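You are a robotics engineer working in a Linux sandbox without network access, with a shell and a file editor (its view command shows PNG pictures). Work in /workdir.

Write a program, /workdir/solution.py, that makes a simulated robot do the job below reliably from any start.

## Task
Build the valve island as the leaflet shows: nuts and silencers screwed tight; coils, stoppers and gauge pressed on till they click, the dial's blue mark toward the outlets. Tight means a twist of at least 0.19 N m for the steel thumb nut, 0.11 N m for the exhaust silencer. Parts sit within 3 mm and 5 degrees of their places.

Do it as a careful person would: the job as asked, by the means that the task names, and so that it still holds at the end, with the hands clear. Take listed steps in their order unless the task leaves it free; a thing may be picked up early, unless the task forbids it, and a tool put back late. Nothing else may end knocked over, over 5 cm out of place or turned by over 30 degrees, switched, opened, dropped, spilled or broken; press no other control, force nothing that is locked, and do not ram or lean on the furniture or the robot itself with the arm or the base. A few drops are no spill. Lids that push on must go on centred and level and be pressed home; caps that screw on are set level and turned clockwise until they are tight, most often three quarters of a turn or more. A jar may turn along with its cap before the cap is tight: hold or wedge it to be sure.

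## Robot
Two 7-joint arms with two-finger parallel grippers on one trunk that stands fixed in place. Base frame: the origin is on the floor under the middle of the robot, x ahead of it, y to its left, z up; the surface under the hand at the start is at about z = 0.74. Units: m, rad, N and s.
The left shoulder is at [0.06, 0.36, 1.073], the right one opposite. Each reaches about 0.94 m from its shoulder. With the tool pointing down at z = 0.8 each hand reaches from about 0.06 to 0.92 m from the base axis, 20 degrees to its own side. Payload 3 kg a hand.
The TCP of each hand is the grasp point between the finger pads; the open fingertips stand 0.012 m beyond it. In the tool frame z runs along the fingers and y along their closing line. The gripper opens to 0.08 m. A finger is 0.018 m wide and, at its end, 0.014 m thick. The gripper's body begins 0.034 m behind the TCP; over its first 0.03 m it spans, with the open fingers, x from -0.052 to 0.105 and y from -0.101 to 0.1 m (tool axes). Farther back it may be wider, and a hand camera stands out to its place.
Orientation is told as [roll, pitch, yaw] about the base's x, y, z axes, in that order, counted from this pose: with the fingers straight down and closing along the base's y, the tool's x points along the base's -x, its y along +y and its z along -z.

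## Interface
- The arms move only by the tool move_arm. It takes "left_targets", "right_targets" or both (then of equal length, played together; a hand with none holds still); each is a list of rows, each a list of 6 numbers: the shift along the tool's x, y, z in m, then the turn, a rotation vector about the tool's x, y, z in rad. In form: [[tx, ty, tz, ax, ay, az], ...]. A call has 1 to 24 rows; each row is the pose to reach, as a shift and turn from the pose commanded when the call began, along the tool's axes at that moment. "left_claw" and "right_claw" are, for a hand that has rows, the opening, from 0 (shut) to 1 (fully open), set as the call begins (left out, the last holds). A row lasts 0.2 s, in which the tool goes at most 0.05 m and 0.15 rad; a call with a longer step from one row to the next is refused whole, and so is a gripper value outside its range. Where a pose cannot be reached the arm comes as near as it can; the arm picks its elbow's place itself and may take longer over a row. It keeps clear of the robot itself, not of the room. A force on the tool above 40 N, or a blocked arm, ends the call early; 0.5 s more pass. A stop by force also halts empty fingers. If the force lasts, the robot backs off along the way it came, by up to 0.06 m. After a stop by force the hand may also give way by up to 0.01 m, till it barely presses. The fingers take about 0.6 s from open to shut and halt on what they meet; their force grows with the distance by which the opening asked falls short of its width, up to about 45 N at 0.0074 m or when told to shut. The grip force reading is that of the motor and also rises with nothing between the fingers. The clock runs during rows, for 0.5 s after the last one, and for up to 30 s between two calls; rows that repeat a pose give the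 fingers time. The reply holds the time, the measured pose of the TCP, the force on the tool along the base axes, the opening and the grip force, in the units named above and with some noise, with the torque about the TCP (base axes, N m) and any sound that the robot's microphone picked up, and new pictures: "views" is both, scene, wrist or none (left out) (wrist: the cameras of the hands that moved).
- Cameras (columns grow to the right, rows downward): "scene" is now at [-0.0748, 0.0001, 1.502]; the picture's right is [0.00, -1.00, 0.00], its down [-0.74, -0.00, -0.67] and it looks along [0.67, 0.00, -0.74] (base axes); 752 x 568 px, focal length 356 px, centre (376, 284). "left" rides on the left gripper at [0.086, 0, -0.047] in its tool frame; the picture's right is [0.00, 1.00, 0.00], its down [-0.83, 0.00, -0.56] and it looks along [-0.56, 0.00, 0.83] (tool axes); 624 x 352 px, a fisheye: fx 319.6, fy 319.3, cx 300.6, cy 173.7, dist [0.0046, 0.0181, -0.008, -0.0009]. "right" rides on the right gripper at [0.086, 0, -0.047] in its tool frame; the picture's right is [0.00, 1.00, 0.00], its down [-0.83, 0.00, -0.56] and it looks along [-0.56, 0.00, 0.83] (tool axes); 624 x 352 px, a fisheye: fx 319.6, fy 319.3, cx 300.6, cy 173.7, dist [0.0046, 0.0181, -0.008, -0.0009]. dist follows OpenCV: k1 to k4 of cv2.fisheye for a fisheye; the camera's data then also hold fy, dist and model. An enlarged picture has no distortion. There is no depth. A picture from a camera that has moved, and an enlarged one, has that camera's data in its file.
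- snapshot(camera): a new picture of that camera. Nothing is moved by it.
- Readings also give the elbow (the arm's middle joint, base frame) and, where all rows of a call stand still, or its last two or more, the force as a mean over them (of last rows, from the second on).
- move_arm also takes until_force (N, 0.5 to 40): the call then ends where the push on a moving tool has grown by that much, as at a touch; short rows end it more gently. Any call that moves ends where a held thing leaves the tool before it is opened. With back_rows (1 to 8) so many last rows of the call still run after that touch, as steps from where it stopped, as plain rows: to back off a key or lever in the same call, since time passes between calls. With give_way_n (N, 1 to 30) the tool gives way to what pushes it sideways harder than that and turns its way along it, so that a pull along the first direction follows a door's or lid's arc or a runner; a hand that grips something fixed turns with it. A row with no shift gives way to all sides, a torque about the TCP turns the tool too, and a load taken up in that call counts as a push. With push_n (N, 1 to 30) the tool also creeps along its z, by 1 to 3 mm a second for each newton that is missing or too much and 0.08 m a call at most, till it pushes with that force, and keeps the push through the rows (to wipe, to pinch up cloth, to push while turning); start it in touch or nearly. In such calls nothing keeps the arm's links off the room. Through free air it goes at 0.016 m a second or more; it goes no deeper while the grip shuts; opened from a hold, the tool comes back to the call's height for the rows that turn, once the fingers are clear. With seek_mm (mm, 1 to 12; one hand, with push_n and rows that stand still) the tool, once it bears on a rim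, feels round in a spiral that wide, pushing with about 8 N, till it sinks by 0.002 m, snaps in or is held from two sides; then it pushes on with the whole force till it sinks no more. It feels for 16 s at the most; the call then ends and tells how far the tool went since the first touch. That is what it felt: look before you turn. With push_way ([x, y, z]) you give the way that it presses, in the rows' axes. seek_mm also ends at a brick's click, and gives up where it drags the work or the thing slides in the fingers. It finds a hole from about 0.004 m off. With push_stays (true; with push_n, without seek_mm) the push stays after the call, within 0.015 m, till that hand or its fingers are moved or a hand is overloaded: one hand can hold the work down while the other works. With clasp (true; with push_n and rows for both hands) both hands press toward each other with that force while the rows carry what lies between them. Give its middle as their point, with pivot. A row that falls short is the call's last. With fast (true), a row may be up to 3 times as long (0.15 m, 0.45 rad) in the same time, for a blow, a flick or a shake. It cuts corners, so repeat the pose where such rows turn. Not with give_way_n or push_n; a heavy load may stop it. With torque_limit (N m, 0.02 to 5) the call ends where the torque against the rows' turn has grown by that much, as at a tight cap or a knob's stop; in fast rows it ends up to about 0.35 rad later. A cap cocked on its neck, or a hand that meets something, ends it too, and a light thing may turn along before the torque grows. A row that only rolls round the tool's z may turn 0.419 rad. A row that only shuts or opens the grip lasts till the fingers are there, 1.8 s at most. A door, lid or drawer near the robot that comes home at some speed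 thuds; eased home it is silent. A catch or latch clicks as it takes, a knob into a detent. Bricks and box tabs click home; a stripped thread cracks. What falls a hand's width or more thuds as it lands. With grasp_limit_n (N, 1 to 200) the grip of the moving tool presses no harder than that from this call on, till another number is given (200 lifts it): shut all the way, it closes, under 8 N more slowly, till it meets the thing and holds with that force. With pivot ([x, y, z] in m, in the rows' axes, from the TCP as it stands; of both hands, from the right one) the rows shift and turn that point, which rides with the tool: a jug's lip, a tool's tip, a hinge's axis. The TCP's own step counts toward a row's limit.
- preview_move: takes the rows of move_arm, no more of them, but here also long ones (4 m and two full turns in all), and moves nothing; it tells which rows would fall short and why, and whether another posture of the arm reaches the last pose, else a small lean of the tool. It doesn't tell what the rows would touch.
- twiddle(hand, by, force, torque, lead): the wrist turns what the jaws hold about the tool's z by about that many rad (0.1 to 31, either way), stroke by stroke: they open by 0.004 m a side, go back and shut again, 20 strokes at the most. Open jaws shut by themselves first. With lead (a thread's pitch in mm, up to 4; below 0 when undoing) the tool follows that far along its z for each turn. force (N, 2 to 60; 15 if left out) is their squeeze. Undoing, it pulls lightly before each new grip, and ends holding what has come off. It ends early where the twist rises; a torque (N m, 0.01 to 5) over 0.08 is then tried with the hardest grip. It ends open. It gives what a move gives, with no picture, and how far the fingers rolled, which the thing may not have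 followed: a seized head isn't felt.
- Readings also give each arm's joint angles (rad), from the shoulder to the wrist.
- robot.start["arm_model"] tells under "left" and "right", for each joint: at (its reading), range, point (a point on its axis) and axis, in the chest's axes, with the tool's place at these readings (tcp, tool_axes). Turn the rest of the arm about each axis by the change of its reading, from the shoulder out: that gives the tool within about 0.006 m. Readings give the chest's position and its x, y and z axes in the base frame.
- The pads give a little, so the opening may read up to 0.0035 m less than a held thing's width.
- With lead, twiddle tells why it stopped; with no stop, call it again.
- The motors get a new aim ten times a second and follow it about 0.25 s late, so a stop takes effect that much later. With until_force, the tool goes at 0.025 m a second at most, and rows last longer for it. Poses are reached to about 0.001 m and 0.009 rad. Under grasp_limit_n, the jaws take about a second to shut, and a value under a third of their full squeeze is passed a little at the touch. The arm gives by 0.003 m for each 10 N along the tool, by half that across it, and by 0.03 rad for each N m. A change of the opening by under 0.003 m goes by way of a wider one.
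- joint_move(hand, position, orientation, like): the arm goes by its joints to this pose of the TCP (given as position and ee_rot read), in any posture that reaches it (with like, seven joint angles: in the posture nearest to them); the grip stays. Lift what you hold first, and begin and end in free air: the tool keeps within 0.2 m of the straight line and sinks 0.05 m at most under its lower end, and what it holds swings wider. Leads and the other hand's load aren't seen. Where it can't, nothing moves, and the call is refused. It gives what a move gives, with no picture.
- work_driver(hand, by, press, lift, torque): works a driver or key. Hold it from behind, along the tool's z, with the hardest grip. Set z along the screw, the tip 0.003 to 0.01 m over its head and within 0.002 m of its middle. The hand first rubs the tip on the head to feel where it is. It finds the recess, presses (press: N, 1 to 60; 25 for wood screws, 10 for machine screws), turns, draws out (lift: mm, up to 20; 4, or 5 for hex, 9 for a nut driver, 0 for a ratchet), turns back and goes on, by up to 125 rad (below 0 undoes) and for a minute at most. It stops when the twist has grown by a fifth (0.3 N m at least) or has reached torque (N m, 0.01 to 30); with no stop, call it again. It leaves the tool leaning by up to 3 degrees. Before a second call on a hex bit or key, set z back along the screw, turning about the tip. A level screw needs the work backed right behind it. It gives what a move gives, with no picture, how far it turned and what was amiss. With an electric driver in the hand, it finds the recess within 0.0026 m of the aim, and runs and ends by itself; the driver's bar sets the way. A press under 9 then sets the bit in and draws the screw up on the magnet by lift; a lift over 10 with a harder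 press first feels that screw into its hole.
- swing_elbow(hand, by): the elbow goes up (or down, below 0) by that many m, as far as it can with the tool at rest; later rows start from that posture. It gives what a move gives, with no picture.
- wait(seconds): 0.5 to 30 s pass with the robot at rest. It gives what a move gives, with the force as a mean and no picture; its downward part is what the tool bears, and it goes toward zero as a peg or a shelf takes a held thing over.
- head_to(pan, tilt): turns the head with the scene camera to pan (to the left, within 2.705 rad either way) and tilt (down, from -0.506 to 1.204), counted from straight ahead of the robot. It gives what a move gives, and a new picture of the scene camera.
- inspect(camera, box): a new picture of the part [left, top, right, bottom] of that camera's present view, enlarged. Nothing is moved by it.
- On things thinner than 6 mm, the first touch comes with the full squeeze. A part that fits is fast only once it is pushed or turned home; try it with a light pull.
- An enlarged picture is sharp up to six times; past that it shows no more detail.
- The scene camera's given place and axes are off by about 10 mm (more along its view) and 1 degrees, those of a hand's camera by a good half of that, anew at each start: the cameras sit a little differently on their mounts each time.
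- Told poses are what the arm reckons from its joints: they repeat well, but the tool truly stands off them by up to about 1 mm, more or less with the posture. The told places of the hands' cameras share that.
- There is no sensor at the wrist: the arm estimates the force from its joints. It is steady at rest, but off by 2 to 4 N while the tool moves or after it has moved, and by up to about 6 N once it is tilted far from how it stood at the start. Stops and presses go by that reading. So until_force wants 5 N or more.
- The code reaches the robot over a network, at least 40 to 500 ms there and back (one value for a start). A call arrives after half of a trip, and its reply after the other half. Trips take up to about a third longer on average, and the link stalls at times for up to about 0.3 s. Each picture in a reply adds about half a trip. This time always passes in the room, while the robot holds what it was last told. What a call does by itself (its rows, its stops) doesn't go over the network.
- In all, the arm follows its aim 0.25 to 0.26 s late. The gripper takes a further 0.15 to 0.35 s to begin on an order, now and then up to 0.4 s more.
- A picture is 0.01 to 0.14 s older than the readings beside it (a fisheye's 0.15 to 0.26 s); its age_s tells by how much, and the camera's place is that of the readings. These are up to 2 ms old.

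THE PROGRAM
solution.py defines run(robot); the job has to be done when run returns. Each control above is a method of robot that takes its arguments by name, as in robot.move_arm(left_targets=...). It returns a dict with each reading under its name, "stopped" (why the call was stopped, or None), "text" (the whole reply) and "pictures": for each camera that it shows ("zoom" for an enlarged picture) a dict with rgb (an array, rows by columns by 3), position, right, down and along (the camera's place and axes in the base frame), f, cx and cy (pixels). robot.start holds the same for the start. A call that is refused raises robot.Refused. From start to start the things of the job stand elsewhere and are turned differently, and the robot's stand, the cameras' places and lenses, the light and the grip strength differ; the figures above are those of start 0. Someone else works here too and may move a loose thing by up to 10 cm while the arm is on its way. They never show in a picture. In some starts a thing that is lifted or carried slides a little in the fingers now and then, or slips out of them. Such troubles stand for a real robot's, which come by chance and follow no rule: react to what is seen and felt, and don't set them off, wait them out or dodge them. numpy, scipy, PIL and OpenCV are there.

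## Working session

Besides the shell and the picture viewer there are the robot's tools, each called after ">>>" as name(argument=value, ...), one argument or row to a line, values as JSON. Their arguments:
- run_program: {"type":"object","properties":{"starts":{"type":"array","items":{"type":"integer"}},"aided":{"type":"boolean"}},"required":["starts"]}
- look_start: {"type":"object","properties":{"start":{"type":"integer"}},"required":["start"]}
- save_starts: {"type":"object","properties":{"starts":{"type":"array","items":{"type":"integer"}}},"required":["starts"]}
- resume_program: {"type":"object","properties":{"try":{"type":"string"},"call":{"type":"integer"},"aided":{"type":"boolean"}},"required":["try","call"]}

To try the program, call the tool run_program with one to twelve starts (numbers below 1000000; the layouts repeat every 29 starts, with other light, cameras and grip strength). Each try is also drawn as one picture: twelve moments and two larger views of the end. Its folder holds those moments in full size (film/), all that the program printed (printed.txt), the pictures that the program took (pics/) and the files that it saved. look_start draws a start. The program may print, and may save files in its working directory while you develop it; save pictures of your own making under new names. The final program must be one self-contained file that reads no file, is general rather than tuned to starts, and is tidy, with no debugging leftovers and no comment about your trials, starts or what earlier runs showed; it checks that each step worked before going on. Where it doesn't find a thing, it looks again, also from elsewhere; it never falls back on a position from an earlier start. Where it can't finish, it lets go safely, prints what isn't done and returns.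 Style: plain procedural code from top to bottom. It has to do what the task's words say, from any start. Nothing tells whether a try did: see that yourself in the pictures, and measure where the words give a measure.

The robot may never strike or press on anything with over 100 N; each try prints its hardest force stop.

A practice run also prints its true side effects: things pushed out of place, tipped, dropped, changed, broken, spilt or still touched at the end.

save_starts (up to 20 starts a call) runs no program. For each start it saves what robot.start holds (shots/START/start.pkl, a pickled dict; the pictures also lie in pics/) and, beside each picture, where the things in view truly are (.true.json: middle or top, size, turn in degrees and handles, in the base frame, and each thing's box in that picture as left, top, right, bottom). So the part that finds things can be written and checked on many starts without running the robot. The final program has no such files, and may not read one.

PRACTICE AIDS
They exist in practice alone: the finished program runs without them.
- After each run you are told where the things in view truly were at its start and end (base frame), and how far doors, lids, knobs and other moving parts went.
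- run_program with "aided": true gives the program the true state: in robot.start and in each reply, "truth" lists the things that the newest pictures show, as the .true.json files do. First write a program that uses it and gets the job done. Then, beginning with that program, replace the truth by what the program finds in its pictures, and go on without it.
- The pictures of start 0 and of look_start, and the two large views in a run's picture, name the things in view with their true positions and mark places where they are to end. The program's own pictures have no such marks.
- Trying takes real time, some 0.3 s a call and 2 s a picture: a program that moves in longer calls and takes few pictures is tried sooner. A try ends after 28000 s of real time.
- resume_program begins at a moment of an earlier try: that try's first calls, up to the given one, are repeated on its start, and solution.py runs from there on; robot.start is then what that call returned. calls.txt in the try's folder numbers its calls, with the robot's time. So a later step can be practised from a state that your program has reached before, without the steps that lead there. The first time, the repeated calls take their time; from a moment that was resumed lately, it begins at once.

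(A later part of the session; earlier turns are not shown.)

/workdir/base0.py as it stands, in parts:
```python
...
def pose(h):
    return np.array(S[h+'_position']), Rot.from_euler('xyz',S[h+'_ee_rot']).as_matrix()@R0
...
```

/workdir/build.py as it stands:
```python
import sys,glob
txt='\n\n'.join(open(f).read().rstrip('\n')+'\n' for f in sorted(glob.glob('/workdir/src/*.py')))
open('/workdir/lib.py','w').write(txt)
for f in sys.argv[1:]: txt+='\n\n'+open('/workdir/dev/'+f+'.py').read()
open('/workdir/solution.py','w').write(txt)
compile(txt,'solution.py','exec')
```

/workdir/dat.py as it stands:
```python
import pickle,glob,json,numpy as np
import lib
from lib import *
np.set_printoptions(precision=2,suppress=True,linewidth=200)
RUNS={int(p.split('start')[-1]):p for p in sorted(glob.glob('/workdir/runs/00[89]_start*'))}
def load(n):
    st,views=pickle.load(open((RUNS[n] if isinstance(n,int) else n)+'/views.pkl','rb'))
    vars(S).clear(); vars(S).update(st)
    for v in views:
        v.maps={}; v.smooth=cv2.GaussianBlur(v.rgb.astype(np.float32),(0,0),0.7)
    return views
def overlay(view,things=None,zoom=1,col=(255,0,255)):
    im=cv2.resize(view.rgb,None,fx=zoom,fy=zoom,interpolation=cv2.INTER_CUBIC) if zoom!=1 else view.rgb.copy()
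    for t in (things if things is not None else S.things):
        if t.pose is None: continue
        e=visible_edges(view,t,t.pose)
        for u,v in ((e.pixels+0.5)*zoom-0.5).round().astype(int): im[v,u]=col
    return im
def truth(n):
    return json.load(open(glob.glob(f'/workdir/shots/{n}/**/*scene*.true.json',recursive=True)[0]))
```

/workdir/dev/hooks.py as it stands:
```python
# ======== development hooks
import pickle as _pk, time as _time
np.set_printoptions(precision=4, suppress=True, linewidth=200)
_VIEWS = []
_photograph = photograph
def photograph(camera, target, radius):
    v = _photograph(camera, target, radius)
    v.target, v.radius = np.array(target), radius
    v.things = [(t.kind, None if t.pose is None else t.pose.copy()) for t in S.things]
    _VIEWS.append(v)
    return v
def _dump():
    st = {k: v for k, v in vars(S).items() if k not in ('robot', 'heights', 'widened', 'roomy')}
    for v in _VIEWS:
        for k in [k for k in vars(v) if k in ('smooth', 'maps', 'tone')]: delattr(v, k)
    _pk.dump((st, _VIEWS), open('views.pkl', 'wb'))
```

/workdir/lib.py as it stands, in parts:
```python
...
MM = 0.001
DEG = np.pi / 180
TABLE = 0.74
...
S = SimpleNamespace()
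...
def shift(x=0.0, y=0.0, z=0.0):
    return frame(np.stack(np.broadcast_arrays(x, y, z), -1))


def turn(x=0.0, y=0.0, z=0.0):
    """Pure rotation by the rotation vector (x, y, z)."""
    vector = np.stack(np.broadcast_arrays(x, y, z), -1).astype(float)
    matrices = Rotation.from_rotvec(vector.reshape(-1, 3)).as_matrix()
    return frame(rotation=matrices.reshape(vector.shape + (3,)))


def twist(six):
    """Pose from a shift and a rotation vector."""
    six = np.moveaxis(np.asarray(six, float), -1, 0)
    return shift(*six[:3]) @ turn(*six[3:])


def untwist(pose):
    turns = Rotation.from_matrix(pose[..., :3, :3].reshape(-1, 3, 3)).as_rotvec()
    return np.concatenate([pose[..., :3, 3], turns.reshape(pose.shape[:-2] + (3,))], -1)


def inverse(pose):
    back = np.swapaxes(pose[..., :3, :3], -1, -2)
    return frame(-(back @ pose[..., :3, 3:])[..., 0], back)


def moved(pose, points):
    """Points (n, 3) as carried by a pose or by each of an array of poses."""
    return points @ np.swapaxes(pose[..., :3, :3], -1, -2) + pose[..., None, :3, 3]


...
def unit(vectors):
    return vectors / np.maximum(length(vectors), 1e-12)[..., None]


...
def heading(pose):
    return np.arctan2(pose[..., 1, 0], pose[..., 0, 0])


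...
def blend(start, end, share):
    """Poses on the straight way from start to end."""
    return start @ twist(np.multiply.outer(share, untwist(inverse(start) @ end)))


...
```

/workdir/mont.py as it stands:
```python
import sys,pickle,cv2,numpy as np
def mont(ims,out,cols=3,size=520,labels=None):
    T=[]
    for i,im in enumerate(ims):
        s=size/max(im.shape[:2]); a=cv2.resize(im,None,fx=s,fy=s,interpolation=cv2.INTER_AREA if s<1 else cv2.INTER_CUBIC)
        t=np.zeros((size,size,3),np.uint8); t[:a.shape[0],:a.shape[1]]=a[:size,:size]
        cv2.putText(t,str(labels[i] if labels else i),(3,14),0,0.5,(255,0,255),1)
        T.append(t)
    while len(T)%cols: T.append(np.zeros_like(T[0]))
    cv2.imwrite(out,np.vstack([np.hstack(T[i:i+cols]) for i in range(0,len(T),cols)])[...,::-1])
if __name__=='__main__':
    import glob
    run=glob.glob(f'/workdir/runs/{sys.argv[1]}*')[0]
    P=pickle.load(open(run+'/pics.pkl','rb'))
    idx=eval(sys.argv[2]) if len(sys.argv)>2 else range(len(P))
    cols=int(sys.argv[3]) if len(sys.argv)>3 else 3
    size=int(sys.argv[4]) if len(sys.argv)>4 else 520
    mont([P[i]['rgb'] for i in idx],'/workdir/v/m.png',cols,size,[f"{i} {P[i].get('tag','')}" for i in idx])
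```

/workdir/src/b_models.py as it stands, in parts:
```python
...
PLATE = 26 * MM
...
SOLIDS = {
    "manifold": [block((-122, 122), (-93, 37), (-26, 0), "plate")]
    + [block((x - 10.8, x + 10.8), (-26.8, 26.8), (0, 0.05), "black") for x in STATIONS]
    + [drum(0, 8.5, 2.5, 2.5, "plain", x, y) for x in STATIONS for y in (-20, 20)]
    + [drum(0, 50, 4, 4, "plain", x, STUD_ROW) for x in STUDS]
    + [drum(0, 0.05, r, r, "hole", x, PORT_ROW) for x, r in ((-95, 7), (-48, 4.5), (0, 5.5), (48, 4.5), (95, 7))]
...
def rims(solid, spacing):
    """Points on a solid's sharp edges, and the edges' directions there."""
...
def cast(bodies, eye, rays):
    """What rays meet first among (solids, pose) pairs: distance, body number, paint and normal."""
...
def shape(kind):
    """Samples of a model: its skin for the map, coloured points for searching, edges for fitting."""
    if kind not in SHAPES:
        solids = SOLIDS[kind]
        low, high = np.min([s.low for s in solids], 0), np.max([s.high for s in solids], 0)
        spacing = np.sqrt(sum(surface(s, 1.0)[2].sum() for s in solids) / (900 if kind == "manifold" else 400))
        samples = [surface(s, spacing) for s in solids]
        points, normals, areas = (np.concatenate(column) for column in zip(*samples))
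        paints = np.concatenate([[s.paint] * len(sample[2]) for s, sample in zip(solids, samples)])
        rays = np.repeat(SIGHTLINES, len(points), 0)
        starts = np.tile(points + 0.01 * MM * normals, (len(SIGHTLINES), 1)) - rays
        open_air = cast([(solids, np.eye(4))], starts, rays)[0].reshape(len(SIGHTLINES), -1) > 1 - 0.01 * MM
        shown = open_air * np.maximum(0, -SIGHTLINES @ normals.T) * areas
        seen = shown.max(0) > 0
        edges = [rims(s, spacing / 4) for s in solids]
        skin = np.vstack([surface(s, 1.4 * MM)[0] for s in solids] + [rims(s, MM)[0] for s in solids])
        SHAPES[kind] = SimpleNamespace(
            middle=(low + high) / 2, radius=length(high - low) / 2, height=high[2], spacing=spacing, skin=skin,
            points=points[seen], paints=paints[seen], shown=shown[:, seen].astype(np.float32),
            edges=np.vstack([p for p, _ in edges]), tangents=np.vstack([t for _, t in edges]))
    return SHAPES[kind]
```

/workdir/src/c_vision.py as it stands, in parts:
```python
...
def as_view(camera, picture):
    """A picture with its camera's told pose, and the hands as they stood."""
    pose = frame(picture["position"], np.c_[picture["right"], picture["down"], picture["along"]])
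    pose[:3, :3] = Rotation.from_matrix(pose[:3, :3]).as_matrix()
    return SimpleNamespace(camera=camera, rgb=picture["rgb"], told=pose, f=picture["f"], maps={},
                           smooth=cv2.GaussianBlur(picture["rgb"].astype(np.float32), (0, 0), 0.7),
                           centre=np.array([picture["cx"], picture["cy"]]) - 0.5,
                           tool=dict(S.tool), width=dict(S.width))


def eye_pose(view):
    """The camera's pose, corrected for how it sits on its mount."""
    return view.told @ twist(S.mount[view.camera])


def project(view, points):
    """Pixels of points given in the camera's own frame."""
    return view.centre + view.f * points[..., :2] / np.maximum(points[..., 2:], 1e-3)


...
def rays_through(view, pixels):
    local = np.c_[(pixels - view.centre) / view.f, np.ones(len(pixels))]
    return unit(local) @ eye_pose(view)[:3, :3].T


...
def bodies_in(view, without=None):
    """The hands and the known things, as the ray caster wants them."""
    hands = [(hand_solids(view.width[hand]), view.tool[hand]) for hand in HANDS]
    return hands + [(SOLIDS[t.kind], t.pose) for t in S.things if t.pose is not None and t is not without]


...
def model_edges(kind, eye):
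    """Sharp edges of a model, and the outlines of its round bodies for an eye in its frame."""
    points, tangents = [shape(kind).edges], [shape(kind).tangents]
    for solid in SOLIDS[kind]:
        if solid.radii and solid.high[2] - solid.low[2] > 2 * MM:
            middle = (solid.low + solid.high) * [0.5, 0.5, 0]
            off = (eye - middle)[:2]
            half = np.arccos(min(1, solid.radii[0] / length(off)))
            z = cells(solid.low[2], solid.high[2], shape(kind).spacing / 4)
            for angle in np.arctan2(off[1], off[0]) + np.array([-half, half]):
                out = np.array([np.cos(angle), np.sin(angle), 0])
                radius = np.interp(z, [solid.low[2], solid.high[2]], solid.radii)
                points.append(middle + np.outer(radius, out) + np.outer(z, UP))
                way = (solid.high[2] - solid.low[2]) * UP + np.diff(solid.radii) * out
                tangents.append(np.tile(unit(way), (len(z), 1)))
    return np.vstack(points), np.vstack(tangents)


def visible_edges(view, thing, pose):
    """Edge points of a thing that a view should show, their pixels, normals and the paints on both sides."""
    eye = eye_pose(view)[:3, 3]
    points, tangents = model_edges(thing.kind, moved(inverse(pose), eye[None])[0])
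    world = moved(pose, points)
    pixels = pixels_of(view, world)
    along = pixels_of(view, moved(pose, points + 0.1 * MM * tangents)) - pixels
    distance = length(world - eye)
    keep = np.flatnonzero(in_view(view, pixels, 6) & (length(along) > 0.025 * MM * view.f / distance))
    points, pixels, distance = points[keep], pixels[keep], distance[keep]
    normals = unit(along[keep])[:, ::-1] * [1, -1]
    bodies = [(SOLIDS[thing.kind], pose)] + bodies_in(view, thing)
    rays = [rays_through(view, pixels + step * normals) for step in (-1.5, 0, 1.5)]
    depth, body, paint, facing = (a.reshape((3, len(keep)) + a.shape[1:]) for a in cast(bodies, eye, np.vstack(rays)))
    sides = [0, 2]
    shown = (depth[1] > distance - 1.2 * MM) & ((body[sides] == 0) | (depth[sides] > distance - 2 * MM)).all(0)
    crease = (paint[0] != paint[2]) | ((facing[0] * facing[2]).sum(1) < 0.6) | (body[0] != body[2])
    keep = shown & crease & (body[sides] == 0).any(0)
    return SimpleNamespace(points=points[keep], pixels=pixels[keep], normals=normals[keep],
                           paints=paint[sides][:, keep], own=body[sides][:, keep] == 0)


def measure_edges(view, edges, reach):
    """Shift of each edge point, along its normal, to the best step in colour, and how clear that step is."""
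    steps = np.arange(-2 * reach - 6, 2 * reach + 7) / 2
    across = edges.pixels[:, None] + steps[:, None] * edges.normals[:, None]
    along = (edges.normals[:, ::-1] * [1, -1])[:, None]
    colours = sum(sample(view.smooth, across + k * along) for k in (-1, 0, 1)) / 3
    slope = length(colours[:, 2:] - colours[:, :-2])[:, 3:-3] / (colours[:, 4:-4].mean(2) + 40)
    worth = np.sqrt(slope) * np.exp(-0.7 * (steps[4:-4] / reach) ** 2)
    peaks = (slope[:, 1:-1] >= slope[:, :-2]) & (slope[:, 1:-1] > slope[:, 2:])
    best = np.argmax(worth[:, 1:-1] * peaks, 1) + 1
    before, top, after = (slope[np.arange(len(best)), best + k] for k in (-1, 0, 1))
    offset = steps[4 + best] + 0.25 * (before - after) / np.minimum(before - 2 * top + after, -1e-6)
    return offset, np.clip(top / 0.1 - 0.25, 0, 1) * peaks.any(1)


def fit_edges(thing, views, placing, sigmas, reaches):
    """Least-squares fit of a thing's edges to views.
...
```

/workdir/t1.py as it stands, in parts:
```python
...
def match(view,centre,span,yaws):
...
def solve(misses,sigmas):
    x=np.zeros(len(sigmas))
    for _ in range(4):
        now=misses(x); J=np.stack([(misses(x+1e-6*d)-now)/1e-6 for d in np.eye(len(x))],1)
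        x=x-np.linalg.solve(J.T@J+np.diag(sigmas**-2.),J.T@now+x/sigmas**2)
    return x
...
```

View /workdir/v/m.png

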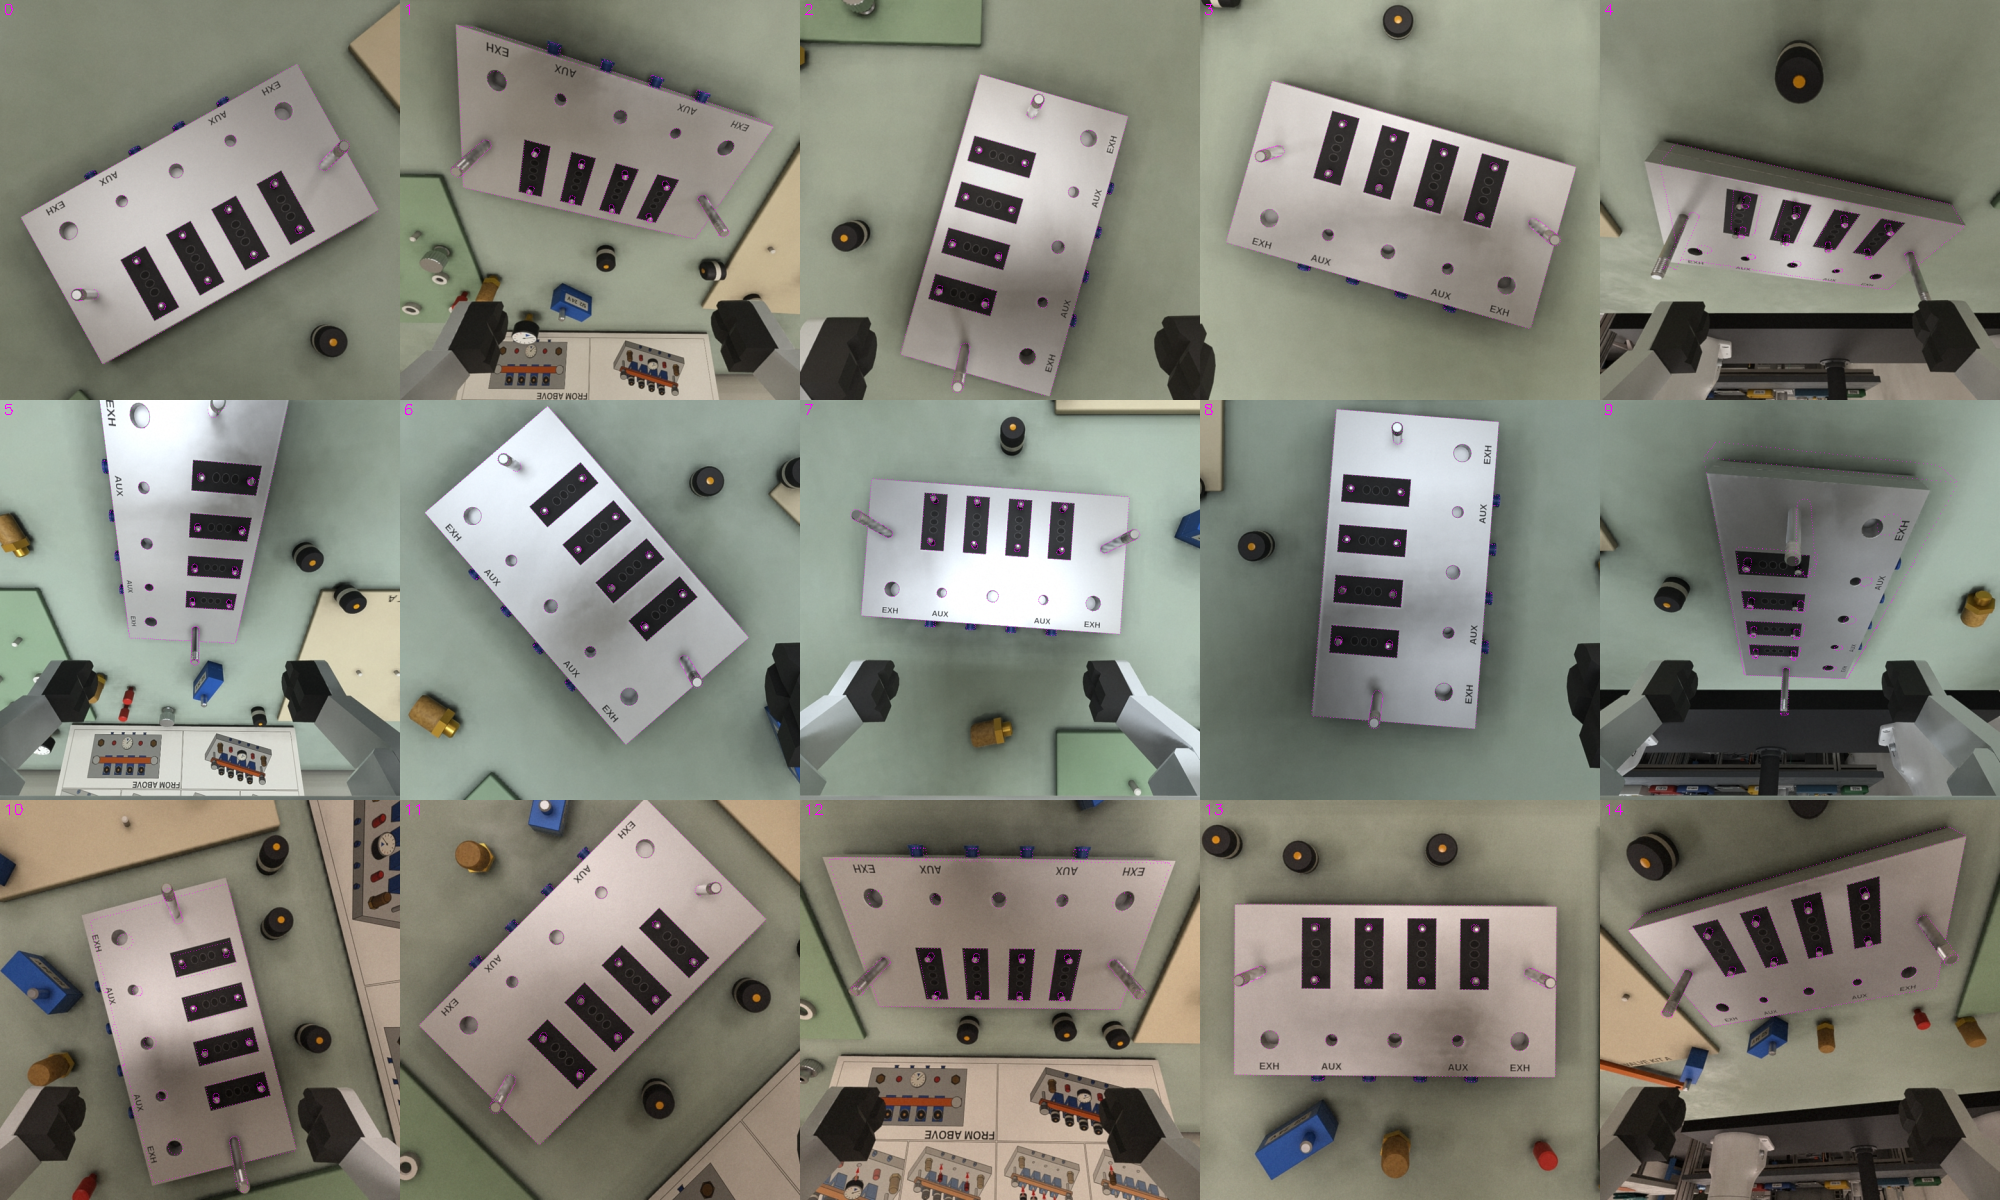

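```bash
cd /workdir && python3 - <<'E'
p='/workdir/src/b_models.py'; s=open(p).read()
s=s.replace("edges = [rims(s, spacing / 4) for s in solids]","edges = [rims(s, spacing / 4) for s in solids if s.paint != \"plain\"]")
open(p,'w').write(s)
p='/workdir/src/c_vision.py'; s=open(p).read()
s=s.replace("if solid.radii and solid.high[2]","if solid.radii and solid.paint != \"plain\" and solid.high[2]")
open(p,'w').write(s)
E
python3 build.py; cat > t3.py <<'E'
from dat import *
from t1 import match,solve
import collections
out={}; G=collections.defaultdict(list)
for n in sorted(RUNS):
    V=load(n); P0=S.manifold.pose.copy(); S.leaflet.pose=None
    res={}
    for cam,views in (('left',V[4:9]),('right',V[11:16]),('scene',[V[0],V[2]])):
        if cam=='scene': P0=blend(res['leftP'],res['rightP'],0.5)
        P=P0
        for rnd in range(2):
            loc=[];Q=[]
            for v in views:
                p=match(v,P[:3,3],0.04 if cam=='scene' else 0.025,heading(P)+np.arange(-3,4)*DEG) if rnd==0 else P
                x,q=fit_edges(S.manifold,[v],lambda x:[inverse(eye_pose(v))@p@twist(x)],np.r_[[.01]*3,[.03]*3],(.005,.003,.002,.001))
                loc.append(inverse(eye_pose(v))@p@twist(x)); Q.append(q)
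                if rnd and cam!='scene':
                    (e,),r=S.last; r=r*e.sigma
                    pts=e.points*1e3; 
                    for name,m,d in (('gx',(abs(pts[:,1])<26.5)&(abs(pts[:,0])<75),np.c_[np.sign((pts[:,0]%40)-20),0*r,0*r]),('gy',(abs(abs(pts[:,1])-26.8)<.01)&(abs(pts[:,0])<75),np.c_[0*r,np.sign(pts[:,1]),0*r]),
                        ('px',(abs(pts[:,0])>121.9)&(pts[:,2]==0),np.c_[np.sign(pts[:,0]),0*r,0*r]),('py+',(pts[:,1]>36.9)&(pts[:,2]==0),np.c_[0*r,1+0*r,0*r]),('py-',(pts[:,1]<-92.9)&(pts[:,2]==0),np.c_[0*r,0*r-1,0*r]),
                        *[(f'h{x0}{nm}',np.hypot(abs(pts[:,0])-x0,pts[:,1]+66)<8,dd) for x0 in (0,48,95) for nm,dd in (('r',unit(np.c_[np.sign(pts[:,0])*(abs(pts[:,0])-x0),pts[:,1]+66,0*r])),('y',np.c_[0*r,1+0*r,0*r]),('x',np.c_[np.sign(pts[:,0]),0*r,0*r]))]):
                        g=((project(v,moved(loc[-1],e.points+1e-3*d))-project(v,moved(loc[-1],e.points)))*e.normals).sum(1)
                        m=m&(e.clear>.5)&(abs(g)>.6)&(abs(r)<3)
                        if m.sum()>4: G[name].append(-np.mean(r[m]/g[m]))
            def placing(x): return [inverse(v.told@twist(x[:6]))@P0@twist(x[6:12]) for v in views]
            sig=np.r_[[.006]*3,[.015]*3,.005,.005,.001,.002,.002,.02] if cam!='scene' else np.r_[[.01]*3,[.015]*3,[1e-4]*6]
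            W=(np.array(Q)/max(Q))**4
            x0=solve(lambda x:np.concatenate([w*untwist(inverse(a)@b)/np.r_[[.0005]*3,[.004]*3] for w,a,b in zip(W,loc,placing(x))]),sig)
            S.mount[cam]=x0[:6]; P=P0@twist(x0[6:])
        r=np.array([untwist(inverse(a)@b) for a,b in zip(loc,placing(x0))])
        print(n,cam,x0[:3]*1e3,x0[3:6]/DEG,'man',x0[6:9]*1e3,x0[9:]/DEG,'rms',(r**2).mean(0)**.5*np.r_[[1e3]*3,[1/DEG]*3],round(min(Q),2))
        res[cam]=x0[:6]; res[cam+'P']=P
    out[n]=res
pickle.dump(out,open('cal1.pkl','wb'))
for k,v in G.items(): print(k,len(v),round(np.mean(v),2),round(np.std(v),2),end=' | ')
E
python3 t3.py
```

```text
0 left [-1.4  -7.45  1.52] [-0.09  0.24 -0.54] man [-0.18 -0.37 -0.4 ] [-0.09 -0.02 -0.31] rms [0.18 0.45 0.22 0.12 0.11 0.03] 0.77
0 right [-9.37 -1.38  3.09] [-0.01  0.48  0.38] man [2.42 0.23 0.81] [-0.13 -0.13 -0.26] rms [0.37 0.34 0.21 0.32 0.18 0.05] 0.87
0 scene [ -4.74 -19.04  -0.69] [-0.15  0.3  -0.73] man [ 0. -0. -0.] [0. 0. 0.] rms [0.08 0.27 0.1  0.12 0.06 0.03] 0.83
1 left [ 4.67 -1.83 -7.78] [-1.1  -0.32  0.33] man [-0.42  0.2  -0.31] [0.05 0.02 0.  ] rms [0.12 0.12 0.19 0.09 0.05 0.03] 0.83
1 right [-3.48 -1.27 -0.44] [-0.51 -0.14 -0.57] man [0.67 1.55 0.07] [-0.11 -0.04  0.19] rms [0.33 0.22 0.32 0.16 0.1  0.06] 0.75
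1 scene [ 2.24 -0.41 11.25] [-0.77  0.37 -0.72] man [-0. -0.  0.] [ 0.  0. -0.] rms [0.3  0.24 0.29 0.1  0.2  0.18] 0.66
2 left [ 1.64 -4.55  1.96] [-0.13 -0.88 -0.69] man [-1.01 -1.35  0.03] [-0.25 -0.04 -0.45] rms [0.28 0.51 0.35 0.32 0.31 0.18] 0.58
2 right [ 5.29  1.18 -1.26] [-0.06  0.91 -0.28] man [ 1.52 -0.61 -0.04] [-0.04 -0.07 -0.35] rms [0.15 0.23 0.18 0.08 0.08 0.04] 0.84
2 scene [-9.24 -8.82  7.92] [-0.15 -0.81 -0.2 ] man [ 0. -0. -0.] [0. 0. 0.] rms [0.07 0.07 0.15 0.06 0.06 0.07] 0.84
3 left [ 1.62  0.78 -7.71] [-0.06 -0.28 -0.25] man [ 0.45 -0.5  -0.82] [ 0.04 -0.01  0.05] rms [0.21 0.3  0.11 0.07 0.08 0.04] 0.8
3 right [-4.74 -5.17  6.81] [0.1  0.24 0.06] man [-0.11  0.76 -0.04] [-0.07 -0.03  0.06] rms [0.06 0.44 0.17 0.11 0.03 0.04] 0.78
3 scene [-12.75  -6.82 -23.12] [ 0.1  -0.25 -0.62] man [ 0.  0. -0.] [-0.  0.  0.] rms [0.17 0.32 0.31 0.   0.07 0.02] 0.84
4 left [ -1.38   0.46 -10.21] [ 0.33  0.6  -0.2 ] man [ 0.95  0.52 -0.76] [ 0.06 -0.03  0.16] rms [0.24 0.13 0.25 0.07 0.07 0.02] 0.78
4 right [ 3.62 -3.55  0.63] [ 0.17  0.   -0.21] man [-1.21  1.5   0.02] [-0.08 -0.01  0.19] rms [0.08 0.19 0.36 0.11 0.08 0.03] 0.73
4 scene [ 11.19  -2.95 -16.25] [-0.56 -1.34  0.71] man [ 0.  0. -0.] [-0. -0. -0.] rms [0.73 0.08 0.72 0.38 0.04 0.06] 0.82
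5 left [0.69 4.61 1.43] [ 0.11 -0.2  -0.43] man [ 0.31 -0.11 -0.91] [ 0.   -0.01 -0.31] rms [0.41 0.25 0.24 0.12 0.07 0.03] 0.8
5 right [-1.71  1.58  6.26] [ 0.8   0.31 -0.24] man [-2.09  0.56 -0.32] [-0.06  0.1   0.1 ] rms [0.21 0.12 0.38 0.25 0.14 0.09] 0.78
5 scene [ -2.72  -3.47 -10.41] [-0.2  -0.2  -0.49] man [-0.  0. -0.] [-0.  0. -0.] rms [1.8  0.87 2.35 0.26 0.15 0.04] 0.72
7 left [ 3.96 13.81 -3.51] [0.13 0.13 0.07] man [ 0.64 -0.21 -0.87] [-0.07 -0.02 -0.26] rms [0.38 0.25 0.39 0.15 0.04 0.03] 0.81
7 right [ -1.34  -2.2  -12.51] [-0.12  0.18  0.09] man [-0.87  0.36 -0.23] [-0.18  0.   -0.47] rms [0.24 0.62 0.21 0.3  0.08 0.07] 0.7
7 scene [ 4.21 10.55  4.53] [0.24 0.23 0.12] man [0. 0. 0.] [-0.  0. -0.] rms [1.07 0.17 0.99 0.64 0.09 0.02] 0.78
10 left [-6.02  7.96  1.64] [ 0.37 -0.07 -0.11] man [ 0.66 -0.07 -0.36] [ 0.04 -0.09  0.  ] rms [0.21 0.25 0.53 0.13 0.13 0.04] 0.85
10 right [-8.16  3.48 -5.92] [0.17 0.11 0.83] man [-1.27  0.25  0.02] [-0.03 -0.04  0.11] rms [0.1  0.05 0.18 0.16 0.11 0.03] 0.82
10 scene [-7.8  -7.22 -5.19] [0.16 0.04 0.43] man [ 0. -0. -0.] [0. 0. 0.] rms [0.01 0.28 0.09 0.04 0.05 0.06] 0.82
12 left [ 8.32 -2.97 -1.44] [ 0.25 -0.31 -0.14] man [-1.32  1.18  0.06] [-0.13  0.03  0.29] rms [0.29 0.37 0.71 0.36 0.36 0.23] 0.51
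12 right [-1.6  -3.01 -4.17] [-0.05  0.05 -0.37] man [-0.45 -0.61 -0.01] [ 0.06  0.03 -0.02] rms [0.25 0.19 0.48 0.09 0.11 0.02] 0.8
12 scene [ 0.09 -2.83 -6.24] [ 0.07 -0.13 -0.6 ] man [-0.  0. -0.] [ 0.  0. -0.] rms [0.08 0.18 0.05 0.02 0.03 0.06] 0.83
13 left [-2.36 -1.03 -0.44] [ 0.21  0.33 -0.25] man [ 0.34  0.08 -0.41] [-0.1  -0.04 -0.59] rms [0.39 0.47 0.39 0.3  0.24 0.14] 0.72
13 right [ 4.57 -1.94  5.23] [0.72 0.51 0.14] man [ 0.78  0.42 -0.68] [-0.12  0.02 -0.45] rms [0.41 0.48 0.3  0.46 0.18 0.12] 0.84
13 scene [ 3.04 -6.08 12.33] [0.06 0.02 0.69] man [-0. -0.  0.] [-0. -0.  0.] rms [0.5  0.25 0.57 0.02 0.04 0.04] 0.8
16 left [ 5.45 -0.48 -2.78] [-0.17 -0.37  0.33] man [-1.02  0.83 -0.28] [-0.06  0.03  0.14] rms [0.1  0.48 0.19 0.19 0.12 0.04] 0.72
16 right [ 2.9  -0.22 12.31] [-0.69 -0.12 -0.15] man [-0.87 -0.41  0.47] [-0.1   0.09 -0.28] rms [0.38 0.28 0.34 0.16 0.15 0.06] 0.75
16 scene [-8.77  4.55  1.66] [ 0.23 -0.15  0.58] man [0. 0. 0.] [-0.  0.  0.] rms [0.09 0.1  0.01 0.05 0.02 0.06] 0.76
gx 110 -0.17 0.11 | gy 110 -0.13 0.11 | px 109 0.08 0.1 | py+ 108 -0.1 0.16 | py- 110 0.01 0.09 | h0r 110 -0.19 0.32 | h0y 110 0.09 0.14 | h0x 110 -0.25 0.42 | h48r 110 -0.28 0.3 | h48y 110 0.07 0.15 | h48x 110 -0.05 0.1 | h95r 110 -0.25 0.28 | h95y 110 0.09 0.14 | h95x 110 -0.1 0.14 | 
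```

```bash
cd /workdir && cat > t4.py <<'E'
from dat import *
import sys,collections
C=pickle.load(open('cal1.pkl','rb'))
def go(gamma,dc):
  R=[];G=collections.defaultdict(list);Z=[];Q=[];ERR=[]
  for n in sorted(RUNS):
    V=load(n); S.leaflet.pose=None
    for v in V:
        v.smooth=cv2.GaussianBlur((255*(v.rgb/255.)**gamma).astype(np.float32),(0,0),0.7); v.centre=v.centre+dc
    for cam,views in (('left',V[4:9]),('right',V[11:16])):
        S.mount[cam]=C[n][cam]; P=C[n][cam+'P']; m0=C[n][cam]
        def placing(x): return [inverse(v.tool[cam]@twist(x[12+6*i:18+6*i])@inverse(v.tool[cam])@v.told@twist(m0+x[:6]))@P@twist(x[6:12]) for i,v in enumerate(views)]
        sig=np.r_[[.006]*3,[.015]*3,.005,.005,.003,.002,.002,.02,np.tile([.0003]*3+[.001]*3,5)]
        x,q=fit_edges(S.manifold,views,placing,sig,(.002,.001,.001))
        E,r=S.last; Q.append(q); Z.append((P@twist(x[6:12]))[2,3]-.766); ERR.append((x[12:].reshape(5,6)**2).mean(0))
        pts=np.vstack([e.points for e in E])*1e3; R.append(np.median(abs(r)))
        loc=placing(x); sg=np.concatenate([np.full(len(e.points),e.sigma) for e in E]); r=r*sg
        for name,m,d in (('gx',(abs(pts[:,1])<26.5)&(abs(pts[:,0])<75),lambda p:np.c_[np.sign((p[:,0]%.040)-.020),0*p[:,:2]]),('gy',(abs(abs(pts[:,1])-26.8)<.01)&(abs(pts[:,0])<75),lambda p:np.sign(p)*[0,1,0]),('px',(abs(pts[:,0])>121.9)&(pts[:,2]==0),lambda p:np.sign(p)*[1,0,0]),('py+',(pts[:,1]>36.9)&(pts[:,2]==0),lambda p:np.sign(p)*[0,1,0]),('py-',(pts[:,1]<-92.9)&(pts[:,2]==0),lambda p:np.sign(p)*[0,1,0]),('bot',(pts[:,2]<-25.9),lambda p:np.sign(p)*[0,0,1])):
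            g=np.concatenate([((project(v,moved(l,e.points+1e-3*d(e.points)))-project(v,moved(l,e.points)))*e.normals).sum(1) for v,l,e in zip(views,loc,E)])
            m=m&(abs(g)>.5)&(abs(r)<3)&(np.concatenate([e.clear for e in E])>.5)
            if m.sum()>4: G[name].append(-np.median(r[m]/g[m]))
  print(gamma,dc,'med',np.mean(R).round(3),'q',np.mean(Q).round(3),'z',np.mean(Z).round(5),np.std(Z).round(5),np.mean(ERR,0)**.5*np.r_[[1e3]*3,[1/DEG]*3],{k:(round(float(np.mean(v)),2),round(float(np.std(v)),2)) for k,v in G.items()})
for g,dc in ((1,0),(2.2,0),(1,.5),(2.2,.5),(2.2,-.5)): go(g,dc)
E
python3 t4.py
```

```text
1 0 med 0.652 q 0.913 z -0.00067 0.00088 [0.13 0.15 0.21 0.03 0.02 0.03] {'gx': (-0.16, 0.1), 'gy': (-0.13, 0.09), 'px': (0.07, 0.06), 'py+': (-0.1, 0.09), 'py-': (0.01, 0.02), 'bot': (-1.62, 0.94)}
2.2 0 med 0.478 q 0.949 z -0.00072 0.00085 [0.14 0.16 0.21 0.03 0.02 0.03] {'gx': (-0.07, 0.05), 'gy': (-0.05, 0.05), 'px': (0.05, 0.03), 'py+': (-0.15, 0.06), 'py-': (0.01, 0.01), 'bot': (-2.24, 0.89)}
1 0.5 med 0.646 q 0.911 z -0.00069 0.00089 [0.13 0.15 0.21 0.03 0.02 0.03] {'gx': (-0.16, 0.09), 'gy': (-0.14, 0.1), 'px': (0.07, 0.06), 'py+': (-0.1, 0.09), 'py-': (0.01, 0.02), 'bot': (-1.64, 0.94)}
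2.2 0.5 med 0.477 q 0.948 z -0.00072 0.00086 [0.15 0.16 0.2  0.03 0.02 0.03] {'gx': (-0.07, 0.05), 'gy': (-0.05, 0.05), 'px': (0.05, 0.03), 'py+': (-0.15, 0.06), 'py-': (0.01, 0.01), 'bot': (-2.09, 1.11)}
2.2 -0.5 med 0.482 q 0.949 z -0.00073 0.00083 [0.14 0.16 0.22 0.03 0.03 0.03] {'gx': (-0.07, 0.05), 'gy': (-0.05, 0.05), 'px': (0.05, 0.03), 'py+': (-0.15, 0.06), 'py-': (0.01, 0.01), 'bot': (-2.22, 0.87)}
```

```bash
cd /workdir && python3 - <<'E'
p='/workdir/src/c_vision.py'; s=open(p).read()
s=s.replace('''[:, 3:-3] / (colours[:, 4:-4].mean(2) + 40)
    worth = np.sqrt(slope) *''','''[:, 3:-3]
    contrast = slope / (colours[:, 4:-4].mean(2) + 40)
    worth = np.sqrt(contrast) *''')
s=s.replace("np.clip(top / 0.1 - 0.25, 0, 1)","np.clip(contrast[np.arange(len(best)), best] / 0.1 - 0.25, 0, 1)")
s=s.replace("keep = shown & crease & (body[sides] == 0).any(0)","keep = shown & crease & (body[sides] == 0).any(0) & (points[:, 2] > -PLATE + MM)")
open(p,'w').write(s)
E
python3 build.py; sed -i 's/((1,0),(2.2,0),(1,.5),(2.2,.5),(2.2,-.5))/((1,0),(1.5,0),(2.2,0),(1.5,.5),(1.5,-.5))/' t4.py; python3 t4.py
```

```text
1 0 med 0.436 q 0.954 z -0.00071 0.00082 [0.16 0.16 0.21 0.03 0.02 0.03] {'gx': (0.07, 0.07), 'gy': (0.08, 0.07), 'px': (-0.01, 0.02), 'py+': (-0.3, 0.08), 'py-': (-0.03, 0.02)}
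1.5 0 med 0.557 q 0.962 z -0.0007 0.00082 [0.16 0.16 0.2  0.02 0.02 0.03] {'gx': (0.13, 0.05), 'gy': (0.15, 0.05), 'px': (-0.02, 0.01), 'py+': (-0.35, 0.08), 'py-': (-0.05, 0.01)}
2.2 0 med 0.74 q 0.961 z -0.00077 0.0008 [0.16 0.15 0.2  0.02 0.02 0.03] {'gx': (0.2, 0.01), 'gy': (0.22, 0.02), 'px': (-0.01, 0.01), 'py+': (-0.36, 0.09), 'py-': (-0.07, 0.02)}
1.5 0.5 med 0.557 q 0.962 z -0.00072 0.0008 [0.17 0.16 0.2  0.02 0.02 0.03] {'gx': (0.13, 0.05), 'gy': (0.15, 0.05), 'px': (-0.02, 0.01), 'py+': (-0.35, 0.08), 'py-': (-0.05, 0.01)}
1.5 -0.5 med 0.559 q 0.961 z -0.0007 0.00082 [0.16 0.16 0.21 0.02 0.02 0.03] {'gx': (0.13, 0.05), 'gy': (0.15, 0.05), 'px': (-0.02, 0.01), 'py+': (-0.34, 0.08), 'py-': (-0.05, 0.01)}
```

```bash
cd /workdir && python3 - <<'E'
p='/workdir/src/b_models.py'; s=open(p).read()
s=s.replace("(x - 10.8, x + 10.8), (-26.8, 26.8)","(x - 11, x + 11), (-27, 27)")
open(p,'w').write(s)
s=open('t4.py').read()
s=s.replace("-26.8)<.01","-27)<.01").replace("((1,0),(1.5,0),(2.2,0),(1.5,.5),(1.5,-.5))","((2.2,0),)")
s=s.replace(",('bot',(pts[:,2]<-25.9),lambda p:np.sign(p)*[0,0,1])",""",*[(f'h{x0}{nm}',np.hypot(abs(pts[:,0])-x0,pts[:,1]+66)<8,dd) for x0 in (0,48,95) for nm,dd in (('r',lambda p,x0=x0:unit(np.c_[np.sign(p[:,0])*(abs(p[:,0])-x0*MM),p[:,1]+.066,0*p[:,0]])),('y',lambda p:np.sign(p)*[0,-1,0]),('x',lambda p:np.sign(p)*[1,0,0]))],('st',(abs(pts[:,1])<26.5)&(abs(pts[:,0])<75)&(abs(pts[:,0])>40),lambda p:np.sign(p)*[1,0,0])""").replace("-np.median(r[m]/g[m])","-np.sum(r[m]*g[m])/np.sum(g[m]**2)")
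open('t4.py','w').write(s)
E
python3 build.py; python3 t4.py
```

```text
2.2 0 med 0.281 q 0.951 z -0.00071 0.00078 [0.16 0.16 0.21 0.03 0.02 0.03] {'gx': (0.0, 0.01), 'gy': (0.02, 0.02), 'px': (-0.03, 0.01), 'py+': (-0.4, 0.07), 'py-': (-0.05, 0.01), 'h0r': (0.09, 0.04), 'h0y': (-0.0, 0.03), 'h0x': (0.11, 0.06), 'h48r': (0.04, 0.04), 'h48y': (-0.02, 0.03), 'h48x': (-0.0, 0.02), 'h95r': (0.03, 0.04), 'h95y': (-0.02, 0.03), 'h95x': (-0.0, 0.02), 'st': (0.07, 0.01)}
```

```bash
cd /workdir && sed -i 's/block((-122, 122), (-93, 37), (-26, 0)/block((-122, 122), (-93, 36.6), (-26, 0)/' src/b_models.py && python3 - <<'E'
p='/workdir/src/c_vision.py'; s=open(p).read()
s=s.replace('''smooth=cv2.GaussianBlur(picture["rgb"].astype(np.float32), (0, 0), 0.7),''','''light=cv2.GaussianBlur((picture["rgb"] / np.float32(255)) ** 2.2, (0, 0), 0.7),''')
s=s.replace("view.smooth","view.light")
s=s.replace("contrast = slope / (colours[:, 4:-4].mean(2) + 40)","contrast = slope / (colours[:, 4:-4].mean(2) + 0.03)").replace("best] / 0.1 - 0.25","best] / 0.16 - 0.25")
open(p,'w').write(s)
p='/workdir/dev/hooks.py'; s=open(p).read()
s=s.replace("'smooth'","'light'")
open(p,'w').write(s)
p='/workdir/dat.py'; s=open(p).read()
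s=s.replace("v.smooth=cv2.GaussianBlur(v.rgb.astype(np.float32),(0,0),0.7)","v.light=cv2.GaussianBlur((v.rgb/np.float32(255))**2.2,(0,0),0.7)")
s+='''
KIND={'solenoid valve':'valve','clamp bar':'bar','valve coil':'coil','steel thumb nut':'nut','exhaust silencer':'silencer','blanking stopper':'stopper'}
def true_parts(n):
    out=[]
    for t in truth(n)['things']:
        if t['name'] in KIND:
            k=KIND[t['name']]
            out.append(SimpleNamespace(kind=k,tilt=t['tilt'],centre=np.array(t['centre']),seat=None,pose=shift(*t['centre'][:2],t['foot_top_z'][0])@turn(z=t['yaw']*DEG)))
    return out
'''
open(p,'w').write(s)
E
python3 build.py; cat > t5.py <<'E'
from dat import *
import collections
C=pickle.load(open('cal1.pkl','rb'))
D=collections.defaultdict(list)
for n in sorted(RUNS):
    V=load(n); S.leaflet.pose=None
    for c in ('left','right','scene'): S.mount[c]=C[n][c]
    S.manifold.pose=blend(C[n]['leftP'],C[n]['rightP'],.5)
    parts=[p for p in true_parts(n) if p.tilt<2]
    B=[(SOLIDS[t.kind],t.pose) for t in [S.manifold]+parts]
    tabs=collections.defaultdict(list); items=[]
    for v in V:
        h,w=v.rgb.shape[:2]; u,vv=np.meshgrid(np.arange(0,w,2),np.arange(0,h,2)); px=np.c_[u.ravel(),vv.ravel()]
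        rays=rays_through(v,px); eye=eye_pose(v)[:3,3]
        d,b,p,nr=cast(B+bodies_in(v)[:2],eye,rays)
        tone=np.log(v.light[::2,::2].reshape(-1,3)+0.004)/2.2
        P=eye+rays*((TABLE-eye[2])/rays[:,2])[:,None]
        m=(b<0)&(P[:,0]>.3)&(P[:,0]<.8)&(abs(P[:,1])<.5)&(rays[:,2]<0)
        t=tone[m]; 
        if m.sum()>3000: tabs[v.camera].append(np.median(t,0))
        kind=np.array(['manifold']+[t.kind for t in parts]+['h','h',''])[b]
        for k,pp in set(zip(kind,p)):
            if k in('','h'): continue
            mk=cv2.erode(((kind==k)&(p==pp)).reshape(u.shape).astype(np.uint8),np.ones((3,3),np.uint8)).ravel()>0
            if mk.sum(): items.append((v.camera,k+' '+pp,tone[mk][np.random.permutation(mk.sum())[:300]]))
    tw={c:np.median(t,0) for c,t in tabs.items()}
    f=lambda t:np.stack([t.mean(-1),t[...,0]-t[...,1],t[...,2]-t[...,1]],-1)
    print(n,{c:(f(tw[c]),f(np.array(t)).std(0)) for c,t in tabs.items()})
    for c,k,t in items: D[k].append(f(t-tw[c]))
for k in sorted(D):
    t=np.vstack(D[k]); print(k.ljust(18),len(t),*[np.percentile(t[:,i],[3,16,50,84,97]) for i in range(3)])
pickle.dump(dict(D),open('col.pkl','wb'))
E
python3 t5.py | sed 's/array//g'
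```

```text
0 {'scene': (([-0.4 , -0.11, -0.07], dtype=float32), ([0.04, 0.02, 0.02], dtype=float32)), 'left': (([-0.51, -0.16, -0.17], dtype=float32), ([0.09, 0.04, 0.02], dtype=float32)), 'right': (([-0.54, -0.14, -0.12], dtype=float32), ([0.07, 0.02, 0.03], dtype=float32))}
1 {'scene': (([-0.32, -0.05, -0.11], dtype=float32), ([0.03, 0.01, 0.02], dtype=float32)), 'left': (([-0.64, -0.05, -0.21], dtype=float32), ([0.06, 0.04, 0.02], dtype=float32)), 'right': (([-0.63, -0.07, -0.23], dtype=float32), ([0.1 , 0.02, 0.02], dtype=float32))}
2 {'scene': (([-0.39, -0.05, -0.11], dtype=float32), ([0.03, 0.  , 0.  ], dtype=float32)), 'left': (([-0.56, -0.07, -0.19], dtype=float32), ([0.1 , 0.03, 0.03], dtype=float32)), 'right': (([-0.57, -0.03, -0.14], dtype=float32), ([0.1 , 0.02, 0.02], dtype=float32))}
3 {'scene': (([-0.43, -0.01, -0.17], dtype=float32), ([0.03, 0.01, 0.01], dtype=float32)), 'left': (([-0.55, -0.01, -0.14], dtype=float32), ([0.08, 0.02, 0.02], dtype=float32)), 'right': (([-0.67, -0.06, -0.18], dtype=float32), ([0.09, 0.02, 0.02], dtype=float32))}
4 {'scene': (([-0.59,  0.01, -0.18], dtype=float32), ([0.03, 0.01, 0.01], dtype=float32)), 'left': (([-0.84, -0.03, -0.18], dtype=float32), ([0.09, 0.03, 0.02], dtype=float32)), 'right': (([-0.77, -0.07, -0.16], dtype=float32), ([0.06, 0.01, 0.02], dtype=float32))}
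5 {'scene': (([-0.46, -0.06, -0.04], dtype=float32), ([0.03, 0.01, 0.01], dtype=float32)), 'left': (([-0.48, -0.07, -0.04], dtype=float32), ([0.07, 0.02, 0.01], dtype=float32)), 'right': (([-0.41, -0.1 , -0.04], dtype=float32), ([0.04, 0.02, 0.02], dtype=float32))}
7 {'scene': (([-0.38, -0.01, -0.12], dtype=float32), ([0.04, 0.02, 0.03], dtype=float32)), 'left': (([-0.52, -0.1 , -0.08], dtype=float32), ([0.13, 0.01, 0.01], dtype=float32)), 'right': (([-0.61, -0.22, -0.03], dtype=float32), ([0.08, 0.02, 0.02], dtype=float32))}
10 {'scene': (([-0.51, -0.02, -0.11], dtype=float32), ([0.02, 0.  , 0.  ], dtype=float32)), 'left': (([-0.74, -0.07, -0.16], dtype=float32), ([0.12, 0.03, 0.03], dtype=float32)), 'right': (([-0.6 , -0.09, -0.07], dtype=float32), ([0.09, 0.01, 0.01], dtype=float32))}
12 {'scene': (([-0.39, -0.03, -0.11], dtype=float32), ([0.03, 0.  , 0.01], dtype=float32)), 'left': (([-0.42,  0.  , -0.2 ], dtype=float32), ([0.12, 0.03, 0.02], dtype=float32)), 'right': (([-0.56, -0.02, -0.11], dtype=float32), ([0.12, 0.02, 0.02], dtype=float32))}
13 {'scene': (([-0.49, -0.05, -0.04], dtype=float32), ([0.03, 0.02, 0.02], dtype=float32)), 'left': (([-0.63, -0.13, -0.03], dtype=float32), ([0.06, 0.03, 0.02], dtype=float32)), 'right': (([-0.67, -0.12, -0.02], dtype=float32), ([0.07, 0.01, 0.02], dtype=float32))}
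16 {'scene': (([-0.44, -0.01, -0.18], dtype=float32), ([0.03, 0.01, 0.02], dtype=float32)), 'left': (([-0.63, -0.04, -0.17], dtype=float32), ([0.1 , 0.03, 0.03], dtype=float32)), 'right': (([-0.79,  0.01, -0.17], dtype=float32), ([0.06, 0.02, 0.02], dtype=float32))}
bar hole           1208 [-1.8  -1.69 -1.44 -0.91 -0.51] [0.02 0.11 0.46 0.67 0.78] [-0.49 -0.23 -0.04  0.06  0.16]
bar orange         26130 [-1.21 -0.66 -0.47 -0.26 -0.14] [0.54 0.65 0.71 0.74 0.77] [-0.8  -0.73 -0.6  -0.46 -0.22]
coil amber         783 [-0.97 -0.63 -0.39 -0.16  0.09] [0.32 0.38 0.43 0.49 0.52] [-1.33 -1.22 -0.98 -0.62 -0.29]
coil black         28792 [-1.73 -1.59 -1.33 -1.   -0.74] [0.03 0.06 0.09 0.12 0.16] [-0.01  0.05  0.1   0.14  0.16]
coil white         1065 [-1.38 -0.77 -0.46 -0.27 -0.2 ] [0.05 0.07 0.09 0.13 0.16] [-0.07 -0.05 -0.02  0.01  0.05]
manifold black     45159 [-1.54 -1.37 -1.19 -1.   -0.8 ] [0.05 0.07 0.09 0.12 0.14] [0.08 0.1  0.13 0.15 0.18]
manifold hole      27861 [-1.36 -1.   -0.52  0.09  0.43] [0.05 0.06 0.08 0.11 0.13] [0.07 0.09 0.12 0.15 0.18]
manifold plain     38635 [-1.49 -0.8  -0.25  0.1   0.43] [-0.27  0.03  0.08  0.11  0.14] [0.03 0.05 0.1  0.17 0.71]
manifold plate     56993 [-0.48 -0.12  0.1   0.34  0.52] [0.   0.06 0.08 0.1  0.13] [0.01 0.07 0.09 0.13 0.16]
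nut steel          23622 [-0.77 -0.53 -0.17  0.18  0.43] [-0.09 -0.03  0.07  0.11  0.14] [-0.1  -0.02  0.04  0.1   0.15]
silencer brass     26 [-1.27 -1.26 -1.21 -1.1  -0.86] [-0.04  0.04  0.2   0.23  0.26] [-0.82 -0.54 -0.45 -0.25 -0.08]
silencer brown     18549 [-1.07 -0.93 -0.7  -0.33 -0.17] [0.3  0.32 0.34 0.37 0.39] [-0.55 -0.51 -0.46 -0.39 -0.33]
silencer hexagon   2881 [-1.16 -0.97 -0.83 -0.69 -0.46] [0.08 0.21 0.27 0.32 0.38] [-0.91 -0.83 -0.7  -0.47 -0.08]
stopper red        11408 [-1.36 -1.21 -0.83 -0.54 -0.26] [0.5  0.89 1.07 1.22 1.3 ] [-0.1  -0.07 -0.02  0.05  0.09]
valve blue         29410 [-1.4  -1.15 -0.73 -0.46 -0.26] [-0.53 -0.49 -0.38 -0.23 -0.06] [0.29 0.52 0.66 0.72 0.76]
valve label        4434 [-1.25 -0.92 -0.47 -0.2  -0.09] [0.04 0.05 0.08 0.11 0.13] [-0.04 -0.02  0.01  0.05  0.09]
valve steel        4495 [-1.34 -1.05 -0.5  -0.01  0.41] [-0.43 -0.3  -0.01  0.09  0.12] [0.04 0.09 0.25 0.69 0.79]
```

```bash
cd /workdir && cat > t6.py <<'E'
from dat import *
from mont import mont
ims=[]
for n,ks in ((4,(3,16)),(7,(3,16)),(5,(2,6))):
    V=load(n)
    for k in ks:
        v=V[k]; t=np.log(v.light+0.004)/2.2; t=t-np.median(t.reshape(-1,3),0)
        L=t.mean(2); c=t-L[...,None]
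        ims+= [v.rgb,np.clip(128+c*900,0,255).astype(np.uint8)]
mont(ims,'v/m.png',4,500)
E
python3 t6.py
```

```text
(no output)
```

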